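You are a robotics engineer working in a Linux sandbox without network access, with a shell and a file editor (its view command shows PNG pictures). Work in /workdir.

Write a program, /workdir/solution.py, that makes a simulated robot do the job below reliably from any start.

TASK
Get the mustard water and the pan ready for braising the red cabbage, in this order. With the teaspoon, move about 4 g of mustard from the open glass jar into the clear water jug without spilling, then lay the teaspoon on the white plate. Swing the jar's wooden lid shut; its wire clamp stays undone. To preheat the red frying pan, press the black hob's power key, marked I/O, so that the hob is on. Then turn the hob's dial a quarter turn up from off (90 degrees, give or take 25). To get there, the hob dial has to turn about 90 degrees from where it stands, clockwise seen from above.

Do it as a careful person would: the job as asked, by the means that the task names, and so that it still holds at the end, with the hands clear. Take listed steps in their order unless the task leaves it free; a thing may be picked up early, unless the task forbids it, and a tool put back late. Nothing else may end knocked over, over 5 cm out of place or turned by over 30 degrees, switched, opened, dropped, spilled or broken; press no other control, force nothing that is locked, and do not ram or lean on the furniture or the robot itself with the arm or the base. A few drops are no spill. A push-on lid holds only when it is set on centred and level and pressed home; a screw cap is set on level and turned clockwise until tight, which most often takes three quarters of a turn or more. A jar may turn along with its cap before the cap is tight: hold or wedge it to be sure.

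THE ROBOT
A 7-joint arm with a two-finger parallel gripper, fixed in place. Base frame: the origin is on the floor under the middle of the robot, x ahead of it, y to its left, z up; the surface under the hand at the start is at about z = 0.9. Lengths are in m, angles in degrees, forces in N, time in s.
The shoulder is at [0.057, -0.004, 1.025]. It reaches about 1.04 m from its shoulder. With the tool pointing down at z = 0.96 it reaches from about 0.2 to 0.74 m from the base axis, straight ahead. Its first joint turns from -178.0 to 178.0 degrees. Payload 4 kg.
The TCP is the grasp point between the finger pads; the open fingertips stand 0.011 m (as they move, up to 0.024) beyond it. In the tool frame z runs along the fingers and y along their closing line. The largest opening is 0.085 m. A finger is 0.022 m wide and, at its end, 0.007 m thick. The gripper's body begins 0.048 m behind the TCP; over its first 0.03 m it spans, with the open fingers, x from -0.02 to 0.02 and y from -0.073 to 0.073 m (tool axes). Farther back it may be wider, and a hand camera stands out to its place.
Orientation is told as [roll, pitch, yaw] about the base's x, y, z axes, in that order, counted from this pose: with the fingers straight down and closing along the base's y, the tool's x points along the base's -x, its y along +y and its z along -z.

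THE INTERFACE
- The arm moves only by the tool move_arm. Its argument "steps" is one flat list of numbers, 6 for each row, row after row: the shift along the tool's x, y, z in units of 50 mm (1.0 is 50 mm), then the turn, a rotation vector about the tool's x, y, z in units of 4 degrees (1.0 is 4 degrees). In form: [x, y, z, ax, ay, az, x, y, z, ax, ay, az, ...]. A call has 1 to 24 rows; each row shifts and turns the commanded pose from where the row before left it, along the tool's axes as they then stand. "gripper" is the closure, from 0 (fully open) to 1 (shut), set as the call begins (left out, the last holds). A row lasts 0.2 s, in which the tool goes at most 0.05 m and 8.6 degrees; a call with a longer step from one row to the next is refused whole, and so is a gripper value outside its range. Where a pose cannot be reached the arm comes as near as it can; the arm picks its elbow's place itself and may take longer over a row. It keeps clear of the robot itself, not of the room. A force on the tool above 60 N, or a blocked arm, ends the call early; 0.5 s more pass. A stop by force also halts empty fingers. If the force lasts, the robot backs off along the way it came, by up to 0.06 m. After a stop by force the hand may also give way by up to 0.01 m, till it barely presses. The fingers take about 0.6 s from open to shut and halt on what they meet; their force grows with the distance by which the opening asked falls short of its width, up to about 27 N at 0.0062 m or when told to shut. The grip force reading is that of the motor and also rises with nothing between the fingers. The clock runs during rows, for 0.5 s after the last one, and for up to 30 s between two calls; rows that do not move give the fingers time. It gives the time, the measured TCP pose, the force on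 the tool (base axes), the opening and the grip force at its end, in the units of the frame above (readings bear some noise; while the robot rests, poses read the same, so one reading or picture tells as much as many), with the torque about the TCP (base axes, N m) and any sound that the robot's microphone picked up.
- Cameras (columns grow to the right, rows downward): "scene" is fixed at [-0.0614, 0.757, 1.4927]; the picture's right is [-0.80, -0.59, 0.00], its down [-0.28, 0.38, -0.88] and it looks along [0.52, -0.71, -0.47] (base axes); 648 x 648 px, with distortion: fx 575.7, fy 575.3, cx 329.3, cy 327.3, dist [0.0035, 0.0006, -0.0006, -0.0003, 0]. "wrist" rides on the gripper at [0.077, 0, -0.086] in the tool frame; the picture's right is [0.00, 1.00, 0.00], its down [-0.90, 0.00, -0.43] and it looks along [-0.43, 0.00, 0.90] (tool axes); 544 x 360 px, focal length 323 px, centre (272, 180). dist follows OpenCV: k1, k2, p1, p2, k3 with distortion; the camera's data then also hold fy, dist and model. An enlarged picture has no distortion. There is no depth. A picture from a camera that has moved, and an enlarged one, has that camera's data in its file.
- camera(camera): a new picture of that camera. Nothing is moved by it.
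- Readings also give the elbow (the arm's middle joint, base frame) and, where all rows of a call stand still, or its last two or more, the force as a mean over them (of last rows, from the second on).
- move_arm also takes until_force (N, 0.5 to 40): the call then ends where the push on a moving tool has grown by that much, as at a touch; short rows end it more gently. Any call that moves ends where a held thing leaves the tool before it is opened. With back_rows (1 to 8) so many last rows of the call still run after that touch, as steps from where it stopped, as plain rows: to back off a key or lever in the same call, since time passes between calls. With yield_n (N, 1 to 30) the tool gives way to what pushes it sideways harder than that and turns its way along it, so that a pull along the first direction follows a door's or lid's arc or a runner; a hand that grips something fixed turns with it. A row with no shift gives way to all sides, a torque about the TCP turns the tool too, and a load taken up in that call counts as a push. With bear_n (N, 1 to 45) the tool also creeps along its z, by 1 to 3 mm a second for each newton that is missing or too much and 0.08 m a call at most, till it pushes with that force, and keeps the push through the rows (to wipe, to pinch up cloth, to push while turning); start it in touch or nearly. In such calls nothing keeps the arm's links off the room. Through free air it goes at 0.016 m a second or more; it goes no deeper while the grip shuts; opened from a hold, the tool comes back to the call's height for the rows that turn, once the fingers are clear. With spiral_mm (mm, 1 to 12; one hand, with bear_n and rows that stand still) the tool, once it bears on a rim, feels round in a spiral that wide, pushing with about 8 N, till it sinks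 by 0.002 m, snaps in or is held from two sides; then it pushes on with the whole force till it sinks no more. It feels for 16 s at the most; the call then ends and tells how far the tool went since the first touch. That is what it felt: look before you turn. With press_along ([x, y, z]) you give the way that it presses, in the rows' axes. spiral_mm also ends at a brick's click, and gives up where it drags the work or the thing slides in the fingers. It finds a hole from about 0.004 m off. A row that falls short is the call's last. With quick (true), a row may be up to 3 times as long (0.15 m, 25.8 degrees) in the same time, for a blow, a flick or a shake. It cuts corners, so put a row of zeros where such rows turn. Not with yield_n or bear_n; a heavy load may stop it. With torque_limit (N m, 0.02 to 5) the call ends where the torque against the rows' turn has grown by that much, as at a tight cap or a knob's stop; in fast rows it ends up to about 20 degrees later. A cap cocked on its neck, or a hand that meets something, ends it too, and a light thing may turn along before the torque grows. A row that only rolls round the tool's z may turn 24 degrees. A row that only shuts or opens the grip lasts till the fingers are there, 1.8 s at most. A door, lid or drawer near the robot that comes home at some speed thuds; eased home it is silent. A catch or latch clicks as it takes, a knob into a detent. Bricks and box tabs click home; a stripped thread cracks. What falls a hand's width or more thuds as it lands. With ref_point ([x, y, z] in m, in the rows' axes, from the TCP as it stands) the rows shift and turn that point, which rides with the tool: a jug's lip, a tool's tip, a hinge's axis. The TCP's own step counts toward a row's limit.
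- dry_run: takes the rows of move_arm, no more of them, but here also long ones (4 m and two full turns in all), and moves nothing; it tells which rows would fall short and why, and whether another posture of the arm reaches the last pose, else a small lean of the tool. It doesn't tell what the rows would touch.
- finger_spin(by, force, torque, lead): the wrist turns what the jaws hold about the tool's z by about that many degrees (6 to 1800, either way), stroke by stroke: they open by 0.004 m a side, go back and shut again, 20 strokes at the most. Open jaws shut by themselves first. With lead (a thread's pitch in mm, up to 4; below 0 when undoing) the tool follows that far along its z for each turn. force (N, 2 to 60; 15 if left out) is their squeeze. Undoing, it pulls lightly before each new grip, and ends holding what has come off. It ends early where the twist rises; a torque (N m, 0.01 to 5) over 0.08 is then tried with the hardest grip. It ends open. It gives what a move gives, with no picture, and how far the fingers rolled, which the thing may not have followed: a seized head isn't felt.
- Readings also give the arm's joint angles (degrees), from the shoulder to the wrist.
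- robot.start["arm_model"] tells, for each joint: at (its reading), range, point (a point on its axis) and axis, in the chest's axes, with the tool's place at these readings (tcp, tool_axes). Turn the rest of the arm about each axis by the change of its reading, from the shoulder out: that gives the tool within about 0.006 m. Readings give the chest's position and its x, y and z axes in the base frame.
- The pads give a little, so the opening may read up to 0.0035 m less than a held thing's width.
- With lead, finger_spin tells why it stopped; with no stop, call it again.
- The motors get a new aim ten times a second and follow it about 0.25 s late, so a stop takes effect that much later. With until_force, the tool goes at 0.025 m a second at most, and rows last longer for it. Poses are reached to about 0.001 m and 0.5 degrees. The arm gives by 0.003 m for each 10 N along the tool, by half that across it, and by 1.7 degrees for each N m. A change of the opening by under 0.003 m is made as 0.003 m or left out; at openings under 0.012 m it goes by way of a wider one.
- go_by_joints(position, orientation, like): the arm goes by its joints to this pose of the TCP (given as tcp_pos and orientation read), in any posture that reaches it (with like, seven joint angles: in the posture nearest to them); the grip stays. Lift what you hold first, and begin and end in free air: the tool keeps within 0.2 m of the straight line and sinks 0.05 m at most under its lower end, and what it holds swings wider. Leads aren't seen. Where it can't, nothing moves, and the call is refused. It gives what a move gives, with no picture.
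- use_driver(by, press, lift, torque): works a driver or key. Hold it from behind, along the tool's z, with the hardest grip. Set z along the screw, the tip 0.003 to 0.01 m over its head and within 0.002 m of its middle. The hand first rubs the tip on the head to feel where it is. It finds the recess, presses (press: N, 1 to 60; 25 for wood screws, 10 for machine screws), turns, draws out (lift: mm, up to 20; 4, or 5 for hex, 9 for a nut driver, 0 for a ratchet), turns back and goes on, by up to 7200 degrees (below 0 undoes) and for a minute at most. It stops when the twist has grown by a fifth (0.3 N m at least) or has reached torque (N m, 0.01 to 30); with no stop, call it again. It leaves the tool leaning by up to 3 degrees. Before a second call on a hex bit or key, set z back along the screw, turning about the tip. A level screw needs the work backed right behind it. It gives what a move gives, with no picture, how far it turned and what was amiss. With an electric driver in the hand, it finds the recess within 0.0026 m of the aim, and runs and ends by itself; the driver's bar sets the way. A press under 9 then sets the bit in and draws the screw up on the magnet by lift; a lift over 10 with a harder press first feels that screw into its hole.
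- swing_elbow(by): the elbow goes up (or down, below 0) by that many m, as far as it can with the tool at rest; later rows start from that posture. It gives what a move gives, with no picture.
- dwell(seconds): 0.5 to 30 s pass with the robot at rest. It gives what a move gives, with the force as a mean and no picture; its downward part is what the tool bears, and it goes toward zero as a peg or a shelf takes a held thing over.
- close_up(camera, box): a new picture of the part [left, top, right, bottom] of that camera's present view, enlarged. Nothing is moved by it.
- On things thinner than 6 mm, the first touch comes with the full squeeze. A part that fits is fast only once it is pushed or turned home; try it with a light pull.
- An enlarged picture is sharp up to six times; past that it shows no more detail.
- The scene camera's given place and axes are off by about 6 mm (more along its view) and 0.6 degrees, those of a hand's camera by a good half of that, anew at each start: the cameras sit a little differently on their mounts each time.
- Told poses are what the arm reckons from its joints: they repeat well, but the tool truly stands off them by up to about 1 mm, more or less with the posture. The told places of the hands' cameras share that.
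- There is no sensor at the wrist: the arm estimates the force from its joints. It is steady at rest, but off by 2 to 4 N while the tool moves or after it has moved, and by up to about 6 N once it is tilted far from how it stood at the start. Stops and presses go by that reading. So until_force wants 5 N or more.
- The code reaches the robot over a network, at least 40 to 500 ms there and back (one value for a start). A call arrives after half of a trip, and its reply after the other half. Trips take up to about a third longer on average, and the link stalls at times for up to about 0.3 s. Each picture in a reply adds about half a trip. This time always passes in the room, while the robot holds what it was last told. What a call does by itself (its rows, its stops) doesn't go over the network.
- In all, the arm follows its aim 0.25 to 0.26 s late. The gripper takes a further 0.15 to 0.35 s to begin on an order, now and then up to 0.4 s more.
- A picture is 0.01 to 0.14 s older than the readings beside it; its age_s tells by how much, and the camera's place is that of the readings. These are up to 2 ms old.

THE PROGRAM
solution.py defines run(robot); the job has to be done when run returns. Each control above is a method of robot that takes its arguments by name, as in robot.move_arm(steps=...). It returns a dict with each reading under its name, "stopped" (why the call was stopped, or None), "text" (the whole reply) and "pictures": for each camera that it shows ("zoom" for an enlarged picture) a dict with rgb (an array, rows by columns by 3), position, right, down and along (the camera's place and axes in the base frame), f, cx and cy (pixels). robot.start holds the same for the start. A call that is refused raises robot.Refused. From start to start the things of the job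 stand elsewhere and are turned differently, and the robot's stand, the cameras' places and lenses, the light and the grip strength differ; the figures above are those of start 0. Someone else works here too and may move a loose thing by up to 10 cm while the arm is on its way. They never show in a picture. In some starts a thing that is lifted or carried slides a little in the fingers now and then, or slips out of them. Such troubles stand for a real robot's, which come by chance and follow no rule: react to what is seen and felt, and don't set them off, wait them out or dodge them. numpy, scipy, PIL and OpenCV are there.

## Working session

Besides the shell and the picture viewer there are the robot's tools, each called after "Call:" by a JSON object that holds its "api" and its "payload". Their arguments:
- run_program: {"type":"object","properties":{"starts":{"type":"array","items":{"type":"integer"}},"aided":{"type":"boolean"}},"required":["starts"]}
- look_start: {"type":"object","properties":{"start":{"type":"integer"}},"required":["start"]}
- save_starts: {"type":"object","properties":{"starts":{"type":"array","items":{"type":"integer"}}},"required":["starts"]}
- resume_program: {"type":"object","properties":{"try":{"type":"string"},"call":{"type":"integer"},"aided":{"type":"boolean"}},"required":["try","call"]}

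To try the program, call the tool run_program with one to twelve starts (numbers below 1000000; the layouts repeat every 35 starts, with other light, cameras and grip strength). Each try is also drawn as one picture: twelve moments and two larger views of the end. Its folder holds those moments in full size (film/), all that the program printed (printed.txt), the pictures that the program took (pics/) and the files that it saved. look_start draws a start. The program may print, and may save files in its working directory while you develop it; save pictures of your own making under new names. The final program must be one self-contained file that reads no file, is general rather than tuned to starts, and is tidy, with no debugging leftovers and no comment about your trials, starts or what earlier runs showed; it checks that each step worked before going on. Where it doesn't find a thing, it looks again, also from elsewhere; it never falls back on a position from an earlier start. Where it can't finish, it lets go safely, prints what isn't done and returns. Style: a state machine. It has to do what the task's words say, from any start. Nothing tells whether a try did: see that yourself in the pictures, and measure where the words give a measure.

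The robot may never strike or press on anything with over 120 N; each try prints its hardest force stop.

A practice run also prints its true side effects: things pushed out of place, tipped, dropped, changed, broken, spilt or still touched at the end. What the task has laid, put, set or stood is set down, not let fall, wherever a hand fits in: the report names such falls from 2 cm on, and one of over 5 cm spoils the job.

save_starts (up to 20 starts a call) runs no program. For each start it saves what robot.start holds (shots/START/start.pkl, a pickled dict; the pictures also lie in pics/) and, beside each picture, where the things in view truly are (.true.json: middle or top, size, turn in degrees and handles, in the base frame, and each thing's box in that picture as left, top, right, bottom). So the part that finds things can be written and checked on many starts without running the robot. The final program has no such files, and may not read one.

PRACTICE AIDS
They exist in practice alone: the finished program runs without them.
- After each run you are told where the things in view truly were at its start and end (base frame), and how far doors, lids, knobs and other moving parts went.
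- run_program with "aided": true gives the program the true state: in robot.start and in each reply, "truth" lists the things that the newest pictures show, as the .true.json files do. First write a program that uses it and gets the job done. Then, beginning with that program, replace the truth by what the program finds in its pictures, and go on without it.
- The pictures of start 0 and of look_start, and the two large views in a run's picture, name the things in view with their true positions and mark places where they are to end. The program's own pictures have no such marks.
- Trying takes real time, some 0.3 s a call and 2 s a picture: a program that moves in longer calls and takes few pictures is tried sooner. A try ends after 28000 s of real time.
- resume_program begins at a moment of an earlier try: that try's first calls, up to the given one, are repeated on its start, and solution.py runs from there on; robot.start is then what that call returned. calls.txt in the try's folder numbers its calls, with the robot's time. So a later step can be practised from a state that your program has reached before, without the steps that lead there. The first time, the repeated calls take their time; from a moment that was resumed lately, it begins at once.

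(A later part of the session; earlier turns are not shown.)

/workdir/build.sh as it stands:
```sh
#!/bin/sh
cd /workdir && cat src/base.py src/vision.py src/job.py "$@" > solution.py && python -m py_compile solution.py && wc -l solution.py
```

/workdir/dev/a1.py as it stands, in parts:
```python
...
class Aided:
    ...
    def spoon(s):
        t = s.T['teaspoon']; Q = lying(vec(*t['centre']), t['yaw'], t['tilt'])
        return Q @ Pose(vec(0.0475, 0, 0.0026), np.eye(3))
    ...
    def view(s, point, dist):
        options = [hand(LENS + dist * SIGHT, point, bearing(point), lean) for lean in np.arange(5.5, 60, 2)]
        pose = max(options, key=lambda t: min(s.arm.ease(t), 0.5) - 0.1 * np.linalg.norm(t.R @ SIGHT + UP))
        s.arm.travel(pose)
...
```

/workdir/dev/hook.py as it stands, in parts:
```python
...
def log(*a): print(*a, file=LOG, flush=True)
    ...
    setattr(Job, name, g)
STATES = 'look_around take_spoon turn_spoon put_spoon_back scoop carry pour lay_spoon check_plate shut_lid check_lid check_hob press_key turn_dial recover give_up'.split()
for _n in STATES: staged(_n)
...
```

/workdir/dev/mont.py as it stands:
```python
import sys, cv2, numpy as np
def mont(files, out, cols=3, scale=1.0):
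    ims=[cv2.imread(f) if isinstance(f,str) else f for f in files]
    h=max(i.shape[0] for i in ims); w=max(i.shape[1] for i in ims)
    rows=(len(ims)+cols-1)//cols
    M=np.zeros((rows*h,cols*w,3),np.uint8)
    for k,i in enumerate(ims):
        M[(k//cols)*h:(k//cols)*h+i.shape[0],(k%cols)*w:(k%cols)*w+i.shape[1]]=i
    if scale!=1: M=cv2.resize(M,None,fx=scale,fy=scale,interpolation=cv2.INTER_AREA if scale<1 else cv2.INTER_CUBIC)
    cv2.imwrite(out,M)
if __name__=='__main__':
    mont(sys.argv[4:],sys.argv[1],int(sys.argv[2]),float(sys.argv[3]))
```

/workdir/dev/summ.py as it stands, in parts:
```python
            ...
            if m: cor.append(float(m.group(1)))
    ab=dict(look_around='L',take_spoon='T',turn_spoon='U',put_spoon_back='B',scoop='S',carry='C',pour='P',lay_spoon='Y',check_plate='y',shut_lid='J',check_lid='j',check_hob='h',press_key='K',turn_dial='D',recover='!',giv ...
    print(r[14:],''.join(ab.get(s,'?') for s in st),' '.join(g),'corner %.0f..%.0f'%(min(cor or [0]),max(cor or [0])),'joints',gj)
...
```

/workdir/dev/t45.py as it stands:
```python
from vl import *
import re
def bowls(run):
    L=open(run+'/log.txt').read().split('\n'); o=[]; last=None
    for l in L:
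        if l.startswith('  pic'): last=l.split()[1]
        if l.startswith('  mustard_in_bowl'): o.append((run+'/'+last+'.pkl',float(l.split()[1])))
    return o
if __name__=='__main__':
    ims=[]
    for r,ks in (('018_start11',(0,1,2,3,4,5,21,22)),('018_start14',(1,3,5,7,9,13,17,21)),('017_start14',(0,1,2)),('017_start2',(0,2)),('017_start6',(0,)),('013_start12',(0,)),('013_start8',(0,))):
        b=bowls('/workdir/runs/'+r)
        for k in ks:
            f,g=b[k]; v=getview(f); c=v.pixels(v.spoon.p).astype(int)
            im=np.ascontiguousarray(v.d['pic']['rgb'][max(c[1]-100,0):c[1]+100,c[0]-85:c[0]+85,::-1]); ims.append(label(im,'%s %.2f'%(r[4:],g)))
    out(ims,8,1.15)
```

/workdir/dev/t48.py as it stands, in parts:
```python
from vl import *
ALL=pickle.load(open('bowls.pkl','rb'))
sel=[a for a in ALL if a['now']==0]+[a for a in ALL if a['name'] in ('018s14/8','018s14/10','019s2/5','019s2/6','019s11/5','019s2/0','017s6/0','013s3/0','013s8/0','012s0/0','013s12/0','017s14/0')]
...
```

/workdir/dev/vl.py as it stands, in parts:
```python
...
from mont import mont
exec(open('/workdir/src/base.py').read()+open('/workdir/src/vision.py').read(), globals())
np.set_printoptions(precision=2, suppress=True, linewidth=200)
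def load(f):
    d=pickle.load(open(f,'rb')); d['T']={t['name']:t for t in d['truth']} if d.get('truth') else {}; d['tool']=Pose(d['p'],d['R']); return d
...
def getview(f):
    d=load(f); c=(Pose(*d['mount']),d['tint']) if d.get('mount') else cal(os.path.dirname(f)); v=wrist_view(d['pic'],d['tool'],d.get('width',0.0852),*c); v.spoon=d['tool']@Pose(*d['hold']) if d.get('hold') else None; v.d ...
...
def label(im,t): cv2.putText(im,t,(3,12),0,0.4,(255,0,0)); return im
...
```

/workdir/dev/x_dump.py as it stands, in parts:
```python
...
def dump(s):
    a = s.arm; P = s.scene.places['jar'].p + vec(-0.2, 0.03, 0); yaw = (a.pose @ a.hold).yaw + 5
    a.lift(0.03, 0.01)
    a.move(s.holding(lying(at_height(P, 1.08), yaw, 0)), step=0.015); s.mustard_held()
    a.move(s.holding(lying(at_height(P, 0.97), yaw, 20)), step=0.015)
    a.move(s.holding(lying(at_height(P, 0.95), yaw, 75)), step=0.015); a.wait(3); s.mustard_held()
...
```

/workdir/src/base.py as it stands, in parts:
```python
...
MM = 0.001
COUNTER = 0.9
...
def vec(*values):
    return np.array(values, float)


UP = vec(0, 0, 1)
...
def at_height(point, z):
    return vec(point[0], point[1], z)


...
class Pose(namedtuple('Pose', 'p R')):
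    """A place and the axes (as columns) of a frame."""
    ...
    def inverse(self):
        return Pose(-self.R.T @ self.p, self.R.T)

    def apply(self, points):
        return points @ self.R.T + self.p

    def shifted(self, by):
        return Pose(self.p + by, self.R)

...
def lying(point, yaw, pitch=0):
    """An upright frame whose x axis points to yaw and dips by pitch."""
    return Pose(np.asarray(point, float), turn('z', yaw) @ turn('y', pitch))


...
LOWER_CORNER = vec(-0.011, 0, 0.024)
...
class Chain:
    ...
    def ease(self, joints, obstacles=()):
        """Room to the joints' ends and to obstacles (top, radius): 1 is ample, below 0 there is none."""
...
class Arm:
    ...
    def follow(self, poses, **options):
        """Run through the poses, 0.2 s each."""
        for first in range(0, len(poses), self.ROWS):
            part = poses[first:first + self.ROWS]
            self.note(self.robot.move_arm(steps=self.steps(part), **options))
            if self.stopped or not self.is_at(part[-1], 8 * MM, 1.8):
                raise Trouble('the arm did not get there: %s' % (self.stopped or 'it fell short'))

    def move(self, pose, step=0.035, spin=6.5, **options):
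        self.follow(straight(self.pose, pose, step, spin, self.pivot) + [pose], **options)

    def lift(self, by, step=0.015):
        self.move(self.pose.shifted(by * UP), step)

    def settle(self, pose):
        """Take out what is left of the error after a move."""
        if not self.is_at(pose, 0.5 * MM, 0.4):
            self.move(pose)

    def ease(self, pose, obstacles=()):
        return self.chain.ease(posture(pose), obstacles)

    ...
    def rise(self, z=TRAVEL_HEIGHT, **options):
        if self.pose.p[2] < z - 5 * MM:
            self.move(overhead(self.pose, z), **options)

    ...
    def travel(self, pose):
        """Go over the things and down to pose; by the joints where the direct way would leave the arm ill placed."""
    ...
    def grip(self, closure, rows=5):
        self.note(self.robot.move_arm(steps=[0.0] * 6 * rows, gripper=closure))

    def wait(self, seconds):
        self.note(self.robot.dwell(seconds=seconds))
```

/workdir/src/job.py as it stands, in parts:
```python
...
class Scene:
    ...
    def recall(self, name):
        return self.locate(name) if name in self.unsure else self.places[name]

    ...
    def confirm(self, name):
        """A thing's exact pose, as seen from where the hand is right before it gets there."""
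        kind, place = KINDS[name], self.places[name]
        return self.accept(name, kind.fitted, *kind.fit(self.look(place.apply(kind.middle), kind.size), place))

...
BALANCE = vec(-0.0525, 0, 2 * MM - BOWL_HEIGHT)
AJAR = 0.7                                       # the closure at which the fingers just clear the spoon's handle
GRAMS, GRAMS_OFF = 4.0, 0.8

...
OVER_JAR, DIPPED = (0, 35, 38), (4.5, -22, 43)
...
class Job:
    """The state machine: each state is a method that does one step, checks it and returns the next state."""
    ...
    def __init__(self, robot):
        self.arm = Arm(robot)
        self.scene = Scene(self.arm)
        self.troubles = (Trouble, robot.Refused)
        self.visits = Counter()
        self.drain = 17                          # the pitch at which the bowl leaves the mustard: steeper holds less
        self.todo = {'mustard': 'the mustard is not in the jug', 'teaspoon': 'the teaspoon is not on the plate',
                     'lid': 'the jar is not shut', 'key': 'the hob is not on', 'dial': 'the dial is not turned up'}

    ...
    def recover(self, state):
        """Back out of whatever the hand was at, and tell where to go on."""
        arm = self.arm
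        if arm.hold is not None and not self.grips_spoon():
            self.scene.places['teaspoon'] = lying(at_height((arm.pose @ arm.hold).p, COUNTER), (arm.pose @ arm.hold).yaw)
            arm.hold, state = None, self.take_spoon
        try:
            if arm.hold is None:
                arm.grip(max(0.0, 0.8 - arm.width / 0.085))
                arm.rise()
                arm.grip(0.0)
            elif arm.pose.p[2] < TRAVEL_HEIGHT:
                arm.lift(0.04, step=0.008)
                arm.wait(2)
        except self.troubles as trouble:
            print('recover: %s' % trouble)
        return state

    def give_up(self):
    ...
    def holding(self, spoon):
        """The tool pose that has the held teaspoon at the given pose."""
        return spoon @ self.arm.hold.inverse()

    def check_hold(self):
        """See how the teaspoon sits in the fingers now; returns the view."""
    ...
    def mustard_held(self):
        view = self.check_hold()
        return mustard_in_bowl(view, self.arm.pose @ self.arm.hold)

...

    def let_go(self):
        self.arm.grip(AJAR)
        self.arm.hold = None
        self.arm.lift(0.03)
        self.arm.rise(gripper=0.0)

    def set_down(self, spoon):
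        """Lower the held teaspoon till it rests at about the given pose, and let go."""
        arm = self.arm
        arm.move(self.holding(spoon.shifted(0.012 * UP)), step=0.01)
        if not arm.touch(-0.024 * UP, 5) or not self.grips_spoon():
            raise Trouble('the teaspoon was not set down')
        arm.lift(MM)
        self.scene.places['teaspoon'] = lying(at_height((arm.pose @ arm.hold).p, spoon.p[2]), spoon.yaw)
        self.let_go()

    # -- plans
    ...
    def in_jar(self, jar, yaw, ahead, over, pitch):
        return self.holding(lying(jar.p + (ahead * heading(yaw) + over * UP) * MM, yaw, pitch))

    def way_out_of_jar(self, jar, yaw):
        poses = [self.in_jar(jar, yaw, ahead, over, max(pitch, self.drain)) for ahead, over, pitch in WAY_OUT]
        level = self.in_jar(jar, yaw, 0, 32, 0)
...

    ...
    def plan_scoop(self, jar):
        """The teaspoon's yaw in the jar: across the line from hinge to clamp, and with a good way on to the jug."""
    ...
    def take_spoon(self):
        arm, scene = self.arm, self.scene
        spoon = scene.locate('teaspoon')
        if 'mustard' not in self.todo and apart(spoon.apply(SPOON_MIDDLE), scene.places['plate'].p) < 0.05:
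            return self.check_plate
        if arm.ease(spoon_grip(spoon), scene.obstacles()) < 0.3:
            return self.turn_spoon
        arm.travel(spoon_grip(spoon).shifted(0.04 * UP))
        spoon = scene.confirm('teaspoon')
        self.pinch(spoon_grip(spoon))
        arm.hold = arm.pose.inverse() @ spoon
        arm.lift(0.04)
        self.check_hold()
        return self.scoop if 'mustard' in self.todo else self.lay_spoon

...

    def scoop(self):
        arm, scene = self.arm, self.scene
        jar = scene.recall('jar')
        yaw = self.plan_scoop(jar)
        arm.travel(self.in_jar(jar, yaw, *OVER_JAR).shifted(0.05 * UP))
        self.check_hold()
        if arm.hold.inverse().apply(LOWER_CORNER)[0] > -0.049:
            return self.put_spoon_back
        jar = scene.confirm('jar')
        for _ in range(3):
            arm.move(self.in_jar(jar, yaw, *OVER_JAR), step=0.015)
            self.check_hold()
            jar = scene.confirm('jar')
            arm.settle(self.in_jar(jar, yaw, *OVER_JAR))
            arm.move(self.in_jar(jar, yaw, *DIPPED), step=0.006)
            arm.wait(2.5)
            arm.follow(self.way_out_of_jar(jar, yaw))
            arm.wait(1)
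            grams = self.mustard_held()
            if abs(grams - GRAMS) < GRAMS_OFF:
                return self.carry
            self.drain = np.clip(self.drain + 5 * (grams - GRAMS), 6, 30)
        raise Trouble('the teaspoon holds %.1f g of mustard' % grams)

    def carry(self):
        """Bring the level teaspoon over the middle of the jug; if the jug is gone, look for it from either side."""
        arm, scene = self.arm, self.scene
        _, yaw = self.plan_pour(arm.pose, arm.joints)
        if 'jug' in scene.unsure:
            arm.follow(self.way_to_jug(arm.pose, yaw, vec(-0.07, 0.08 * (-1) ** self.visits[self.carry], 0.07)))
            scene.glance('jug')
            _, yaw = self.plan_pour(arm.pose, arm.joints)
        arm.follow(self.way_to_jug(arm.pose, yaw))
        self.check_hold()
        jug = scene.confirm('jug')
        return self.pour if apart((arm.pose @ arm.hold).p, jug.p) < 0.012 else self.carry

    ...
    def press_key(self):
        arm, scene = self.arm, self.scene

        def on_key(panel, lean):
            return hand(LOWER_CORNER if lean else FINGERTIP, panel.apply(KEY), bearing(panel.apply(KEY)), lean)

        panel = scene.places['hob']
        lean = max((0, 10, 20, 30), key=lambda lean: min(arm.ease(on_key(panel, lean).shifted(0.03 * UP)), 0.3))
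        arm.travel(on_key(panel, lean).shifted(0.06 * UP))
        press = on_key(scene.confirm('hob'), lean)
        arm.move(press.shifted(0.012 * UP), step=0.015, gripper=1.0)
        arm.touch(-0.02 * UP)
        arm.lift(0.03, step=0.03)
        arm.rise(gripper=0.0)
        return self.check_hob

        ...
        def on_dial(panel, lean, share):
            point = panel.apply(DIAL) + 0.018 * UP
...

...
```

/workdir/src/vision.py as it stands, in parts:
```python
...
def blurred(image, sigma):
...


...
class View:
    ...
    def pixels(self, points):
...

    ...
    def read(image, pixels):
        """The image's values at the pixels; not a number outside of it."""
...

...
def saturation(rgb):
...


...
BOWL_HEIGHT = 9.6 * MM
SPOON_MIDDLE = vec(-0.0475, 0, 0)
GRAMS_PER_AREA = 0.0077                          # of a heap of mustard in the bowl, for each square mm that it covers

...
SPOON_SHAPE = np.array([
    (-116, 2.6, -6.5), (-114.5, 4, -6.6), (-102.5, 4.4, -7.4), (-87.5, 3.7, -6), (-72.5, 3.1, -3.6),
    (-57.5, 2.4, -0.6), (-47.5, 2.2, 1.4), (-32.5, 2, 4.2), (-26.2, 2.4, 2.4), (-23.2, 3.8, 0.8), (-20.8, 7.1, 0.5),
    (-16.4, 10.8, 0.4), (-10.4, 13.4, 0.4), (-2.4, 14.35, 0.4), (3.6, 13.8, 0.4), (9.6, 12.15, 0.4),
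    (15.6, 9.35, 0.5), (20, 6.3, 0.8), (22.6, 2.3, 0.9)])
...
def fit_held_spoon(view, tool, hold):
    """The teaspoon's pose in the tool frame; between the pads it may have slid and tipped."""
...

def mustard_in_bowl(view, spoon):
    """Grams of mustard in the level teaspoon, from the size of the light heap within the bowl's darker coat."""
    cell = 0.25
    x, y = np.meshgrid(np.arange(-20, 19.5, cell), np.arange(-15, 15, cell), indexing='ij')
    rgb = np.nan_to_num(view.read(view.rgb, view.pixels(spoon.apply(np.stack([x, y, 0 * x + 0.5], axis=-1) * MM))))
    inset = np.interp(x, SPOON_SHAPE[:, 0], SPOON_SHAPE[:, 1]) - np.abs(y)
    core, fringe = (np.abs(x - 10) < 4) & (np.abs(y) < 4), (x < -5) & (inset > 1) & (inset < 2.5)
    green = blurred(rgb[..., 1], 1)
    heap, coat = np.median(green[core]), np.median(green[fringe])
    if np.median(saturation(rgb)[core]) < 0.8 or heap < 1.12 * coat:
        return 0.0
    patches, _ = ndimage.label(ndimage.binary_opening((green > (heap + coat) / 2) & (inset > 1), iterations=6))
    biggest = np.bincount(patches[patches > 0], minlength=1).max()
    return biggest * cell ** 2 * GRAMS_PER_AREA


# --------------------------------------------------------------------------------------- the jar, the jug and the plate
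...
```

View /workdir/view/a.png

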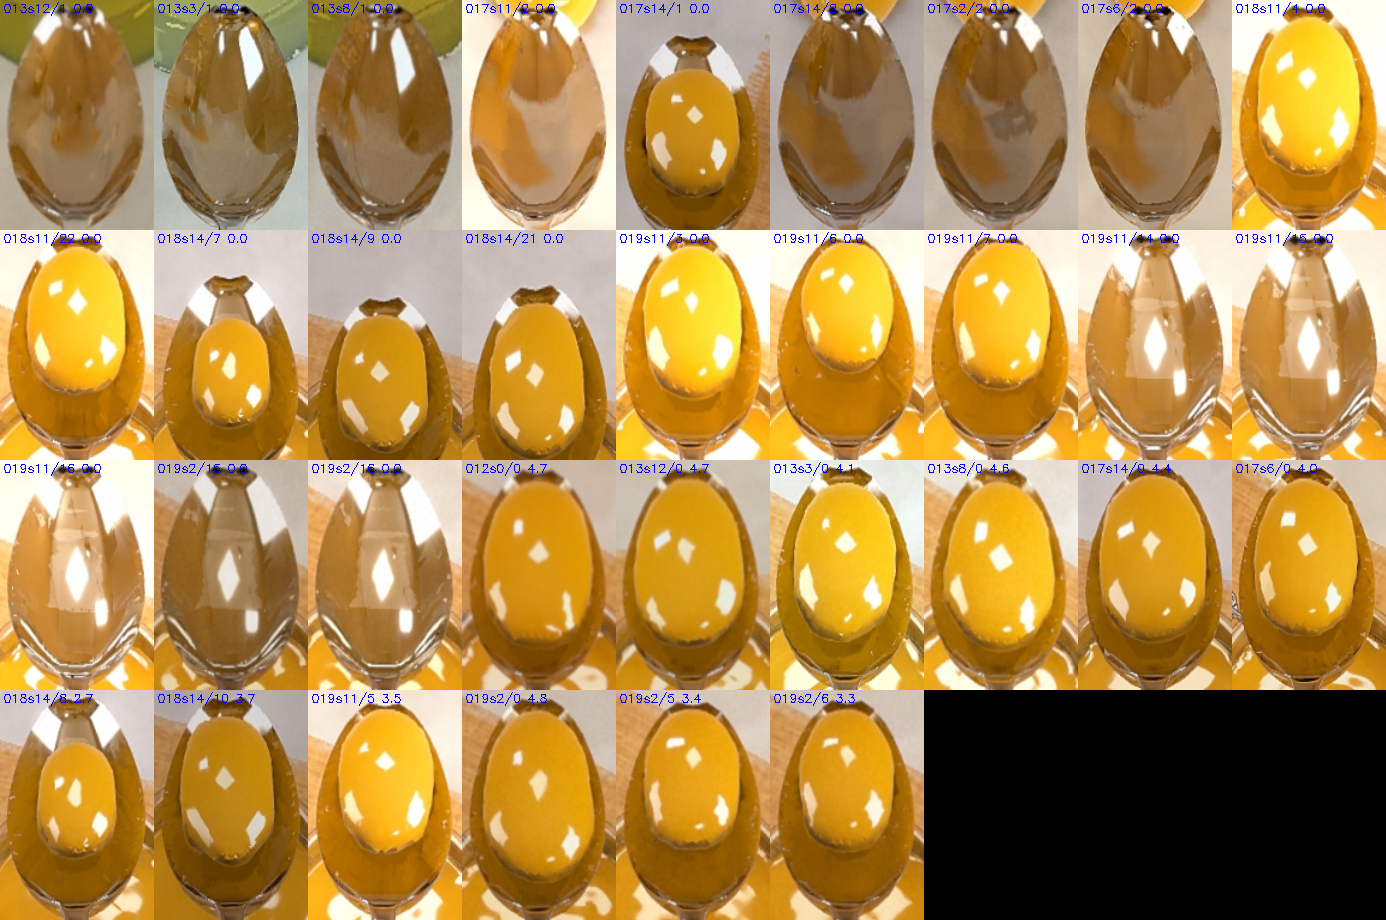

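```bash
cd /workdir/dev && cat > t47.py <<'EOF'
from t45 import *
from multiprocessing import Pool
def one(a):
    r,k,f,g=a
    v=getview(f)
    sc,hold=fit_held_spoon(v,v.d['tool'],Pose(*v.d['hold'])); sp=v.d['tool']@hold
    cell=0.25
    x, y = np.meshgrid(np.arange(-20, 19.5, cell), np.arange(-15, 15, cell), indexing='ij')
    P=v.pixels(sp.apply(np.stack([x, y, 0 * x + 0.5], axis=-1) * MM))
    rgb=np.nan_to_num(v.read(v.rgb,P)); raw=np.nan_to_num(v.read(v.d['pic']['rgb'].astype(np.float32),P))
    pitch=-np.degrees(np.arcsin(sp.R[2,0]))
    return dict(name='%s/%d'%(r[14:].replace('_start','s'),k),rgb=rgb,raw=raw,g=g,now=mustard_in_bowl(v,sp),pitch=pitch,f=f,spoon=tuple(sp),score=sc)
jobs=[(r,k,f,g) for r in sorted(glob.glob('/workdir/runs/01[23789]*')+glob.glob('/workdir/runs/0[2-9]*')) for k,(f,g) in enumerate(bowls(r))]
ALL=Pool(4).map(one,jobs)
pickle.dump(ALL,open('bowls.pkl','wb'))
cell=0.25
x, y = np.meshgrid(np.arange(-20, 19.5, cell), np.arange(-15, 15, cell), indexing='ij')
inset = np.interp(x, SPOON_SHAPE[:, 0], SPOON_SHAPE[:, 1]) - np.abs(y)
core, fringe = (np.abs(x - 10) < 4) & (np.abs(y) < 4), (x < -5) & (inset > 1) & (inset < 2.5)
for a in ALL:
    s=saturation(a['rgb']); g=a['rgb'][...,1]
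    if a['now']==0 or a['name'].endswith('/0'): print(a['name'],'%.1f'%a['now'],'pitch %d'%a['pitch'],'core sat %.2f heap %.2f coat %.2f'%(np.median(s[core]),np.median(g[core]),np.median(g[fringe])),'bowl sat pct',np.percentile(s[inset>1.5],[10,25,50,75,90]))
EOF
nproc; time python t47.py
```

```text
2
012s0/0 4.8 pitch 1 core sat 0.95 heap 0.75 coat 0.45 bowl sat pct [0.66 0.87 0.93 0.96 0.98]
012s3/0 4.5 pitch 0 core sat 0.92 heap 0.95 coat 0.57 bowl sat pct [0.63 0.84 0.88 0.93 0.99]
013s12/0 4.8 pitch 0 core sat 0.94 heap 0.79 coat 0.46 bowl sat pct [0.63 0.85 0.9  0.95 0.99]
013s12/1 0.0 pitch 74 core sat 0.74 heap 0.49 coat 0.44 bowl sat pct [0.32 0.37 0.55 0.72 0.77]
013s3/0 4.2 pitch 0 core sat 0.90 heap 0.95 coat 0.56 bowl sat pct [0.61 0.83 0.89 0.95 0.99]
013s3/1 0.0 pitch 74 core sat 0.68 heap 0.50 coat 0.44 bowl sat pct [0.3  0.35 0.55 0.7  0.78]
013s8/0 4.7 pitch 0 core sat 0.91 heap 0.83 coat 0.50 bowl sat pct [0.59 0.83 0.88 0.93 0.98]
013s8/1 0.0 pitch 74 core sat 0.71 heap 0.43 coat 0.34 bowl sat pct [0.35 0.38 0.61 0.74 0.8 ]
017s11/0 4.4 pitch 0 core sat 0.85 heap 0.85 coat 0.50 bowl sat pct [0.65 0.78 0.87 0.93 0.99]
017s11/2 0.0 pitch 74 core sat 0.72 heap 0.50 coat 0.47 bowl sat pct [0.3  0.35 0.58 0.73 0.79]
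017s14/0 4.5 pitch 0 core sat 0.92 heap 0.83 coat 0.47 bowl sat pct [0.67 0.86 0.91 0.95 0.99]
017s14/2 0.0 pitch 74 core sat 0.73 heap 0.43 coat 0.40 bowl sat pct [0.29 0.34 0.59 0.73 0.78]
017s2/0 4.6 pitch 1 core sat 0.93 heap 0.81 coat 0.46 bowl sat pct [0.68 0.86 0.91 0.96 0.99]
017s2/2 0.0 pitch 75 core sat 0.72 heap 0.44 coat 0.40 bowl sat pct [0.3  0.37 0.55 0.74 0.78]
017s6/0 4.0 pitch 0 core sat 0.91 heap 0.80 coat 0.46 bowl sat pct [0.68 0.85 0.92 0.97 1.  ]
017s6/2 0.0 pitch 74 core sat 0.75 heap 0.44 coat 0.41 bowl sat pct [0.34 0.38 0.55 0.76 0.81]
018s11/0 4.8 pitch 0 core sat 0.85 heap 0.84 coat 0.49 bowl sat pct [0.48 0.76 0.84 0.91 0.99]
018s11/4 0.0 pitch 0 core sat 0.80 heap 0.94 coat 0.55 bowl sat pct [0.53 0.75 0.84 0.95 1.  ]
018s11/22 0.0 pitch 0 core sat 0.79 heap 0.89 coat 0.53 bowl sat pct [0.59 0.77 0.87 0.98 1.  ]
018s14/0 4.2 pitch 0 core sat 0.93 heap 0.82 coat 0.48 bowl sat pct [0.67 0.86 0.9  0.95 0.99]
019s11/0 4.6 pitch 0 core sat 0.87 heap 0.81 coat 0.47 bowl sat pct [0.53 0.77 0.86 0.93 0.99]
019s11/3 0.0 pitch 0 core sat 0.78 heap 0.95 coat 0.55 bowl sat pct [0.51 0.75 0.85 0.98 1.  ]
019s11/6 0.0 pitch 0 core sat 0.79 heap 0.90 coat 0.51 bowl sat pct [0.68 0.79 0.91 1.   1.  ]
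019s11/7 0.0 pitch 0 core sat 0.79 heap 0.87 coat 0.51 bowl sat pct [0.64 0.78 0.88 0.99 1.  ]
019s11/14 0.0 pitch 0 core sat 0.41 heap 0.73 coat 0.58 bowl sat pct [-0.02  0.33  0.53  0.71  0.75]
019s11/15 0.0 pitch 0 core sat 0.39 heap 0.73 coat 0.57 bowl sat pct [-0.02  0.33  0.51  0.69  0.73]
019s11/16 0.0 pitch 0 core sat 0.34 heap 0.79 coat 0.61 bowl sat pct [-0.02  0.28  0.47  0.66  0.7 ]
019s2/0 4.8 pitch 0 core sat 0.93 heap 0.81 coat 0.47 bowl sat pct [0.67 0.87 0.91 0.95 0.99]
019s2/15 0.0 pitch 0 core sat 0.40 heap 0.67 coat 0.53 bowl sat pct [0.   0.37 0.51 0.7  0.75]
019s2/16 0.0 pitch 0 core sat 0.39 heap 0.83 coat 0.65 bowl sat pct [-0.03  0.35  0.48  0.66  0.71]
real	0m33.060s
user	1m3.750s
sys	0m1.213s
```

```bash
cd /workdir && python - <<'EOF'
p='src/vision.py'; s=open(p).read()
a=s.index('def mustard_in_bowl'); b=s.index('# ---',a)
s=s[:a]+'''def mustard_in_bowl(view, spoon):
    """Grams of mustard in the teaspoon, from the size of the light heap; the steel around a heap mirrors it darkly."""
    cell = 0.25
    x, y = np.meshgrid(np.arange(-20, 19.5, cell), np.arange(-15, 15, cell), indexing='ij')
    rgb = np.nan_to_num(view.read(view.rgb, view.pixels(spoon.apply(np.stack([x, y, 0 * x + 0.5], axis=-1) * MM))))
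    inset = np.interp(x, SPOON_SHAPE[:, 0], SPOON_SHAPE[:, 1]) - np.abs(y)
    if np.percentile(saturation(rgb)[inset > 1.5], 25) < 0.55:
        return 0.0
    green = blurred(rgb[..., 1], 1)
    core, fringe = (np.abs(x - 8) < 5) & (np.abs(y) < 4), (x < -5) & (inset > 1) & (inset < 2.5)
    light = green > (np.median(green[core]) + np.median(green[fringe])) / 2
    patches, _ = ndimage.label(ndimage.binary_opening(light & (inset > 1), iterations=6))
    return np.bincount(patches[patches > 0], minlength=1).max() * cell ** 2 * GRAMS_PER_AREA


'''+s[b:]
s=s.replace("GRAMS_PER_AREA = 0.0077 ","GRAMS_PER_AREA = 0.008  ")
open(p,'w').write(s)
p='src/job.py'; s=open(p).read()
s=s.replace("self.drain = 17  ","self.drain = 30  ")
s=s.replace("np.clip(self.drain + 5 * (grams - GRAMS), 6, 30)","np.clip(self.drain + 12 * (grams - GRAMS), 15, 38)")
open(p,'w').write(s)
EOF
cd dev && python - <<'EOF'
from vl import *
ALL=pickle.load(open('bowls.pkl','rb'))
print(' '.join('%s:%.1f>%.1f'%(a['name'],a['now'],mustard_in_bowl(getview(a['f']),Pose(*a['spoon']))) for a in ALL if a['now']==0 or a['name'][:3] in ('019','013')))
EOF
cat > x_dump.py <<'EOF'

GRAMS_OFF = 9
def dump(s):
    a = s.arm; jar = s.scene.places['jar']; yaw0 = (a.pose @ a.hold).yaw; tot = 0
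    P = jar.p + vec(-0.2, 0.03, 0); yaw = yaw0 + 5
    for k in range(6):
        if k:
            a.move(s.holding(lying(at_height(P, 1.1), yaw, 30)), step=0.03)
            a.move(s.in_jar(jar, yaw0, *OVER_JAR).shifted(0.04 * UP), step=0.03)
            a.move(s.in_jar(jar, yaw0, *OVER_JAR), step=0.015); s.check_hold(); jar = s.scene.confirm('jar'); a.settle(s.in_jar(jar, yaw0, *OVER_JAR))
            a.move(s.in_jar(jar, yaw0, *DIPPED), step=0.006); a.wait(2.5)
            a.follow(s.way_out_of_jar(jar, yaw0)); a.wait(1)
        g = s.mustard_held(); tot += g; log('RESULT', k, g, tot)
        a.lift(0.03, 0.01)
        a.move(s.holding(lying(at_height(P, 1.08), yaw, 0)), step=0.015)
        a.move(s.holding(lying(at_height(P, 0.97), yaw, 20)), step=0.015)
        a.move(s.holding(lying(at_height(P, 0.95), yaw, 75)), step=0.015); a.wait(3); s.mustard_held()
    print('sum of estimates', tot)
Job.carry = dump
EOF
cd .. && ./build.sh dev/hook.py dev/x_dump.py
```

```text
013s12/0:4.8>5.0 013s12/1:0.0>0.0 013s3/0:4.2>4.4 013s3/1:0.0>0.0 013s8/0:4.7>4.9 013s8/1:0.0>0.0 017s11/2:0.0>0.0 017s14/2:0.0>0.0 017s2/2:0.0>0.0 017s6/2:0.0>0.0 018s11/4:0.0>4.2 018s11/22:0.0>3.8 019s11/0:4.6>4.8 019s11/1:4.6>4.7 019s11/2:4.1>4.2 019s11/3:0.0>3.9 019s11/4:3.6>3.8 019s11/5:3.6>3.7 019s11/6:0.0>2.9 019s11/7:0.0>3.6 019s11/8:3.8>4.0 019s11/9:4.3>4.5 019s11/10:4.2>4.4 019s11/11:4.2>4.4 019s11/12:4.2>4.4 019s11/13:4.1>4.3 019s11/14:0.0>0.0 019s11/15:0.0>0.0 019s11/16:0.0>0.0 019s2/0:4.8>5.0 019s2/1:5.0>5.2 019s2/2:4.8>4.9 019s2/3:4.4>4.5 019s2/4:3.9>4.0 019s2/5:3.5>3.6 019s2/6:3.4>3.5 019s2/7:3.9>4.0 019s2/8:4.6>4.8 019s2/9:4.6>4.7 019s2/10:4.6>4.8 019s2/11:4.6>4.8 019s2/12:4.6>4.7 019s2/13:4.4>4.6 019s2/14:3.9>4.0 019s2/15:0.0>0.0 019s2/16:0.0>0.0
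1468 solution.py
```

Call:
{"api": "run_program", "payload": {"starts": [2,11], "aided": true}}

```text
start 2: the program ran to its end; ended at 309 s after 155 calls; force stops 0; side effects: spilled 19 ml or g; teaspoon is still touched; something was spilt; picture: runs/020_start2/film.png
truly, at the start (base frame, m): teaspoon middle [0.296, 0.474, 0.907], turned -48.0 degrees; clip-top mustard jar middle [0.65, 0.351, 0.957], turned -76.0 degrees; water jug middle [0.316, 0.108, 0.972], turned -161.0 degrees; side plate middle [0.348, -0.113, 0.91], turned -91.0 degrees; wooden jar lid middle [0.67, 0.272, 1.022], turned to 125.0 degrees (shut 0.0, open 125.0); hob power key middle [0.587, -0.145, 0.952], slid to -0.0 (shut 0.0, open 0.002); hob dial middle [0.587, -0.335, 0.965], turned to 0.0 degrees (shut 0.0, open 235.0); silicone turner middle [0.647, -0.015, 0.908], turned 180.0 degrees; heap of mustard middle [0.595, 0.294, 0.927]
truly, at the end (base frame, m): teaspoon middle [0.443, 0.369, 0.996], turned 56.0 degrees; clip-top mustard jar middle [0.65, 0.351, 0.957], turned -76.0 degrees; water jug middle [0.316, 0.108, 0.972], turned -161.0 degrees; side plate middle [0.348, -0.113, 0.91], turned -91.0 degrees; wooden jar lid middle [0.67, 0.272, 1.022], turned to 125.0 degrees (shut 0.0, open 125.0); hob power key middle [0.587, -0.145, 0.952], slid to -0.0 (shut 0.0, open 0.002); hob dial middle [0.587, -0.335, 0.965], turned to 0.0 degrees (shut 0.0, open 235.0); wire clamp lever middle [0.637, 0.402, 1.016], turned to 150.3 degrees (shut 0.0, open 155.0); wire clamp bow middle [0.631, 0.428, 1.004], slid to -0.0 (shut 0.0, open 0.009); wire clamp loop middle [0.635, 0.413, 1.004], turned to 235.0 degrees (shut 0.0, open 235.0); heap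 of mustard middle [0.595, 0.294, 0.927]; little mustard dish middle [0.595, 0.293, 0.918], turned -96.0 degrees; burlap cloth middle [0.664, 0.329, 0.901], its own corners [[0.467, 0.436, 0.901], [0.617, 0.109, 0.901], [0.862, 0.222, 0.901], [0.715, 0.55, 0.901]], 100% lying open; frankfurter sausage middle [0.65, 0.247, 0.927]; hot dog bun middle [0.656, 0.24, 0.931]
truly, parts that move: wooden jar lid turns from 0 (shut) to 125 (open) degrees: 125 at the start, 125 to 125 on the way, 125 at the end; hob power key slides from 0 (shut) to 2 (open) mm: -0 at the start, -0 to -0 on the way, -0 at the end; hob dial turns from 0 (shut) to 235 (open) degrees: 0 at the start, 0 to 0 on the way, 0 at the end; wire clamp lever turns from 0 (shut) to 155 (open) degrees: 155 at the start, 150.3 to 155 on the way, 150.3 at the end; wire clamp loop turns from 0 (shut) to 235 (open) degrees: 235 at the start, 235 to 235 on the way, 235 at the end; wire clamp bow slides from 0 (shut) to 9 (open) mm: -0 at the start, -0 to -0 on the way, -0 at the end
sum of estimates 21.1255
Not done: the mustard is not in the jug; the teaspoon is not on the plate; the jar is not shut; the hob is not on; the dial is not turned up.

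start 11: the program ran to its end; ended at 274 s after 139 calls; force stops 0; side effects: spilled 17 ml or g; teaspoon is still touched; something was spilt; picture: runs/020_start11/film.png
truly, at the start (base frame, m): teaspoon middle [0.435, 0.257, 0.907], turned -21.0 degrees; clip-top mustard jar middle [0.7, 0.301, 0.957], turned -76.0 degrees; water jug middle [0.343, -0.015, 0.972], turned -101.0 degrees; side plate middle [0.437, -0.247, 0.91], turned -99.0 degrees; wooden jar lid middle [0.72, 0.222, 1.022], turned to 125.0 degrees (shut 0.0, open 125.0); hob power key middle [0.637, -0.195, 0.952], slid to -0.0 (shut 0.0, open 0.002); hob dial middle [0.637, -0.385, 0.965], turned to 0.0 degrees (shut 0.0, open 235.0)
truly, at the end (base frame, m): teaspoon middle [0.491, 0.32, 0.997], turned 51.0 degrees; clip-top mustard jar middle [0.7, 0.301, 0.957], turned -76.0 degrees; water jug middle [0.343, -0.015, 0.972], turned -101.0 degrees; side plate middle [0.437, -0.247, 0.91], turned -99.0 degrees; wooden jar lid middle [0.72, 0.222, 1.022], turned to 125.0 degrees (shut 0.0, open 125.0); hob power key middle [0.637, -0.195, 0.952], slid to -0.0 (shut 0.0, open 0.002); hob dial middle [0.637, -0.385, 0.965], turned to 0.0 degrees (shut 0.0, open 235.0); wire clamp lever middle [0.686, 0.352, 1.016], turned to 150.0 degrees (shut 0.0, open 155.0); heap of mustard middle [0.645, 0.243, 0.927]; little mustard dish middle [0.645, 0.243, 0.918], turned -97.0 degrees; burlap cloth middle [0.714, 0.279, 0.901], its own corners [[0.517, 0.386, 0.901], [0.667, 0.059, 0.901], [0.912, 0.172, 0.901], [0.765, 0.5, 0.901]], 100% lying open; frankfurter sausage middle [0.7, 0.197, 0.927]; hot dog bun middle [0.706, 0.19, 0.931]
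truly, parts that move: wooden jar lid turns from 0 (shut) to 125 (open) degrees: 125 at the start, 125 to 125 on the way, 125 at the end; hob power key slides from 0 (shut) to 2 (open) mm: -0 at the start, -0 to -0 on the way, -0 at the end; hob dial turns from 0 (shut) to 235 (open) degrees: 0 at the start, 0 to 0 on the way, 0 at the end; wire clamp lever turns from 0 (shut) to 155 (open) degrees: 155 at the start, 150 to 155 on the way, 150 at the end; wire clamp bow slides from 0 (shut) to 9 (open) mm: -0 at the start, -0 to -0 on the way, -0 at the end; wire clamp loop turns from 0 (shut) to 235 (open) degrees: 235 at the start, 235 to 235 on the way, 235 at the end
sum of estimates 19.6205
Not done: the mustard is not in the jug; the teaspoon is not on the plate; the jar is not shut; the hob is not on; the dial is not turned up.
```

```bash
cd /workdir && grep -h "RESULT\|MOVED\|TROUBLE" runs/020*/log.txt; grep -h fit_held runs/020_start11/log.txt | cut -c1-170 | tail -22
```

```text
RESULT 0 4.2475000000000005 4.2475000000000005
RESULT 1 3.7155 7.963000000000001
RESULT 2 3.412 11.375
RESULT 3 3.1395 14.5145
RESULT 4 2.5215 17.036
RESULT 5 2.5845000000000002 19.6205
RESULT 0 4.354 4.354
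RESULT 1 4.0865 8.4405
RESULT 2 3.727 12.1675
RESULT 3 3.2975 15.465
RESULT 4 2.567 18.032
RESULT 5 3.0935 21.1255
  fit_held_spoon 0.66 [0.4801 0.2395 0.9477] -20.3 err [ 1.5 -1.3 -1.9] -0.3 hold [26.1  0.3 75.8] pitch 0.7 corner -63.3 (0.5s)
  fit_held_spoon 0.52 [0.6986 0.2985 1.0983] 45.1 err [-0.4 -0.4 -2.1] 0.1 hold [26.   0.5 75.2] pitch 37.5 corner -62.8 (0.6s)
  fit_held_spoon 0.60 [0.6988 0.3002 1.0484] 45.2 err [ 0.2 -0.4 -1.4] 0.2 hold [26.1  0.5 74.9] pitch 37.6 corner -62.6 (0.6s)
  fit_held_spoon 0.68 [0.6999 0.3006 1.0437] 45.6 err [ 0.9  0.4 -1.2] -0.4 hold [25.6  0.2 76.3] pitch 0.7 corner -63.5 (0.6s)
  fit_held_spoon 0.68 [0.6997 0.3004 1.044 ] 45.6 err [ 0.7  0.1 -0.9] -0.4 hold [25.7  0.2 75.9] pitch 0.6 corner -63.2 (0.5s)
  fit_held_spoon 0.72 [0.5005 0.3302 0.9516] 50.4 err [-0.1 -0.1 -1.2] 0.4 hold [25.8  0.1 75.2] pitch 74.3 corner -62.7 (0.6s)
  fit_held_spoon 0.59 [0.6995 0.3007 1.0482] 45.4 err [-0.1  0.1 -1.6] 0.4 hold [25.9  0.1 75.1] pitch 37.6 corner -62.7 (0.6s)
  fit_held_spoon 0.72 [0.7005 0.3016 1.0437] 45.4 err [ 0.8  1.  -0.4] 0.4 hold [25.4  0.  76.4] pitch 0.5 corner -63.6 (0.6s)
  fit_held_spoon 0.70 [0.5008 0.3293 0.9504] 49.9 err [-0.7 -1.  -2.4] -0.1 hold [25.4 -0.  76.2] pitch 74.5 corner -63.4 (0.6s)
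  fit_held_spoon 0.57 [0.6993 0.3001 1.0492] 45.5 err [ 0.1 -1.  -1.6] -0.5 hold [25.7  0.  75.4] pitch 37.7 corner -62.8 (0.6s)
  fit_held_spoon 0.73 [0.6998 0.3008 1.0438] 45.8 err [ 0.8  0.6 -0.3] -0.2 hold [25.3 -0.1 76.7] pitch 0.8 corner -63.7 (0.6s)
  fit_held_spoon 0.71 [0.5002 0.3297 0.95  ] 50.2 err [-0.8 -1.1 -1.5] 0.2 hold [25.4 -0.  75.9] pitch 74.9 corner -63.1 (0.5s)
  fit_held_spoon 0.58 [0.7009 0.2997 1.0495] 45.2 err [-0.4  0.4 -1.6] 0.2 hold [25.6  0.  75.4] pitch 37.8 corner -62.8 (0.7s)
  fit_held_spoon 0.73 [0.7004 0.3011 1.0437] 45.5 err [ 1.4  0.9 -1.2] -0.5 hold [25.1  0.  76.8] pitch 0.9 corner -63.7 (0.8s)
  fit_held_spoon 0.68 [0.5002 0.3302 0.9508] 51.0 err [-1.1 -1.3 -1. ] -0.0 hold [25.2  0.  76.1] pitch 74.5 corner -63.2 (0.7s)
  fit_held_spoon 0.59 [0.6999 0.2997 1.0493] 45.4 err [-0.7 -0.9 -1.5] 0.4 hold [25.5  0.1 75.4] pitch 37.7 corner -62.7 (0.5s)
  fit_held_spoon 0.71 [0.7    0.3008 1.0441] 45.6 err [ 1.   0.6 -0.9] -0.4 hold [25.1  0.1 76.6] pitch 0.9 corner -63.5 (0.7s)
  fit_held_spoon 0.70 [0.4998 0.3308 0.9499] 49.8 err [-0.7 -0.6 -0.8] -0.2 hold [25.2  0.1 75.8] pitch 74.7 corner -62.9 (0.5s)
  fit_held_spoon 0.58 [0.6997 0.2998 1.0485] 45.7 err [-0.  -0.9 -0.6] -0.3 hold [25.3  0.1 75.6] pitch 37.5 corner -62.8 (0.7s)
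  fit_held_spoon 0.72 [0.7004 0.3002 1.0435] 45.7 err [ 1.3  1.  -1.5] -0.3 hold [24.8  0.1 77.2] pitch 0.8 corner -63.8 (0.7s)
  fit_held_spoon 0.69 [0.4993 0.33   0.9506] 50.9 err [-1.1 -1.5 -1.2] -0.1 hold [24.9  0.1 76.4] pitch 74.6 corner -63.3 (0.7s)
```

```bash
cd /workdir && python - <<'EOF'
p='src/vision.py'; s=open(p).read()
old=[l for l in s.split('\n') if l.startswith('GRAMS_PER_AREA')][0]
s=s.replace(old,"HEAP_OF_A_GRAM = 205                             # square mm that a gram of mustard covers in the bowl")
s=s.replace("    return np.bincount(patches[patches > 0], minlength=1).max() * cell ** 2 * GRAMS_PER_AREA","    return (np.bincount(patches[patches > 0], minlength=1).max() * cell ** 2 / HEAP_OF_A_GRAM) ** 1.5")
open(p,'w').write(s)

p='src/job.py'; s=open(p).read()
s=s.replace("GRAMS, GRAMS_OFF = 4.0, 0.8","GRAMS, GRAMS_OFF = 4.0, 0.6")
s=s.replace("""        self.drain = 30                          # the pitch at which the bowl leaves the mustard: steeper holds less
""","""        self.yaw = None                          # of the teaspoon, for the jar or the jug that it is brought to
        self.drain = 30                          # the pitch at which the bowl leaves the mustard: steeper holds less
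        self.dial = None                         # how far the dial stands from off
""")
a=s.index("    def scoop(self):"); b=s.index("    def carry(self):")
s=s[:a]+'''    def reach_jar(self):
        arm, scene = self.arm, self.scene
        jar = scene.recall('jar')
        self.yaw = self.plan_scoop(jar)
        arm.travel(self.in_jar(jar, self.yaw, *OVER_JAR).shifted(0.05 * UP))
        self.check_hold()
        if arm.hold.inverse().apply(LOWER_CORNER)[0] > -SHORTEST_HOLD:
            return self.put_spoon_back
        scene.confirm('jar')
        return self.scoop

    def scoop(self):
        """Dip the bowl and weigh up what it holds; a wrong amount runs back into the jar with the next dip."""
        arm, scene = self.arm, self.scene
        arm.move(self.in_jar(scene.places['jar'], self.yaw, *OVER_JAR), step=0.015)
        self.check_hold()
        jar = scene.confirm('jar')
        arm.settle(self.in_jar(jar, self.yaw, *OVER_JAR))
        arm.move(self.in_jar(jar, self.yaw, *DIPPED), step=0.006)
        arm.wait(2.5)
        arm.follow(self.way_out_of_jar(jar, self.yaw))
        arm.wait(1)
        grams = self.mustard_held()
        if abs(grams - GRAMS) < GRAMS_OFF:
            return self.carry
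        self.drain = np.clip(self.drain + 6 * np.clip(grams - GRAMS, -1, 1), 15, 38)
        return self.scoop

'''+s[b:]
s=s.replace("return self.scoop if 'mustard' in self.todo else self.lay_spoon","return self.reach_jar if 'mustard' in self.todo else self.lay_spoon")
s=s.replace("AJAR = 0.7 ","SHORTEST_HOLD = 0.049                            # held nearer to its bowl, the teaspoon does not reach the mustard\nAJAR = 0.7 ")
s=s.replace("""            self.scene.places['teaspoon'] = lying(at_height((arm.pose @ arm.hold).p, COUNTER), (arm.pose @ arm.hold).yaw)
            arm.hold, state = None, self.take_spoon
""","""            self.forget_spoon(COUNTER + BOWL_HEIGHT)
            state = self.take_spoon
""")
s=s.replace("""            print('recover: %s' % trouble)
        return state
""","""            print('recover: %s' % trouble)
        return self.reach_jar if state == self.scoop else state
""")
s=s.replace("""    def let_go(self):
        self.arm.grip(AJAR)
        self.arm.hold = None
        self.arm.lift(0.03)
        self.arm.rise(gripper=0.0)

""","""    def forget_spoon(self, z):
        \"\"\"The teaspoon has left the fingers, and is to be looked for below them.\"\"\"
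        spoon = self.arm.pose @ self.arm.hold
        self.scene.places['teaspoon'], self.arm.hold = lying(at_height(spoon.p, z), spoon.yaw), None

""")
s=s.replace("""        self.scene.places['teaspoon'] = lying(at_height((arm.pose @ arm.hold).p, spoon.p[2]), spoon.yaw)
        self.let_go()
""","""        arm.grip(AJAR)
        self.forget_spoon(spoon.p[2])
        arm.lift(0.03)
        arm.rise(gripper=0.0)
""")
s=s.replace("forget_spoon","release_spoon").replace('''"""The teaspoon has left the fingers, and is to be looked for below them."""''','''"""Note that the teaspoon has left the fingers and lies below them."""''').replace("release_spoon","note_spoon_left")
open(p,'w').write(s)
p='dev/hook.py'; s=open(p).read()
s=s.replace("put_spoon_back scoop","put_spoon_back reach_jar scoop")
open(p,'w').write(s)
p='dev/summ.py'; s=open(p).read()
s=s.replace("scoop='S'","reach_jar='R',scoop='S'")
open(p,'w').write(s)
EOF
awk 'length>120{print FILENAME": "FNR": "$0}' src/*.py; ./build.sh dev/hook.py
```

```text
src/job.py: 355:                 way = [self.in_jar(jar, yaw, *station) for station in (OVER_JAR, DIPPED)] + self.way_out_of_jar(jar, yaw)
src/job.py: 572:         lean = max(range(10, 45, 5), key=lambda lean: min(0.4, *(arm.ease(on_dial(panel, lean, end)) for end in (0, 1))))
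1457 solution.py
```

```bash
cd /workdir && python - <<'EOF'
p='src/job.py'; s=open(p).read()
s=s.replace("""                way = [self.in_jar(jar, yaw, *station) for station in (OVER_JAR, DIPPED)] + self.way_out_of_jar(jar, yaw)
""","""                way = [self.in_jar(jar, yaw, *OVER_JAR), self.in_jar(jar, yaw, *DIPPED), *self.way_out_of_jar(jar, yaw)]
""")
s=s.replace("""        panel = scene.places['hob']
        lean = max(range(10, 45, 5), key=lambda lean: min(0.4, *(arm.ease(on_dial(panel, lean, end)) for end in (0, 1))))
""","""        panel = scene.places['hob']
        lean = max(range(10, 45, 5),
                   key=lambda lean: min(arm.ease(on_dial(panel, lean, 0)), arm.ease(on_dial(panel, lean, 1)), 0.4))
""")
open(p,'w').write(s)
EOF
awk 'length>120{print FILENAME": "FNR": "$0}' src/*.py; ./build.sh dev/hook.py
```

```text
1458 solution.py
```

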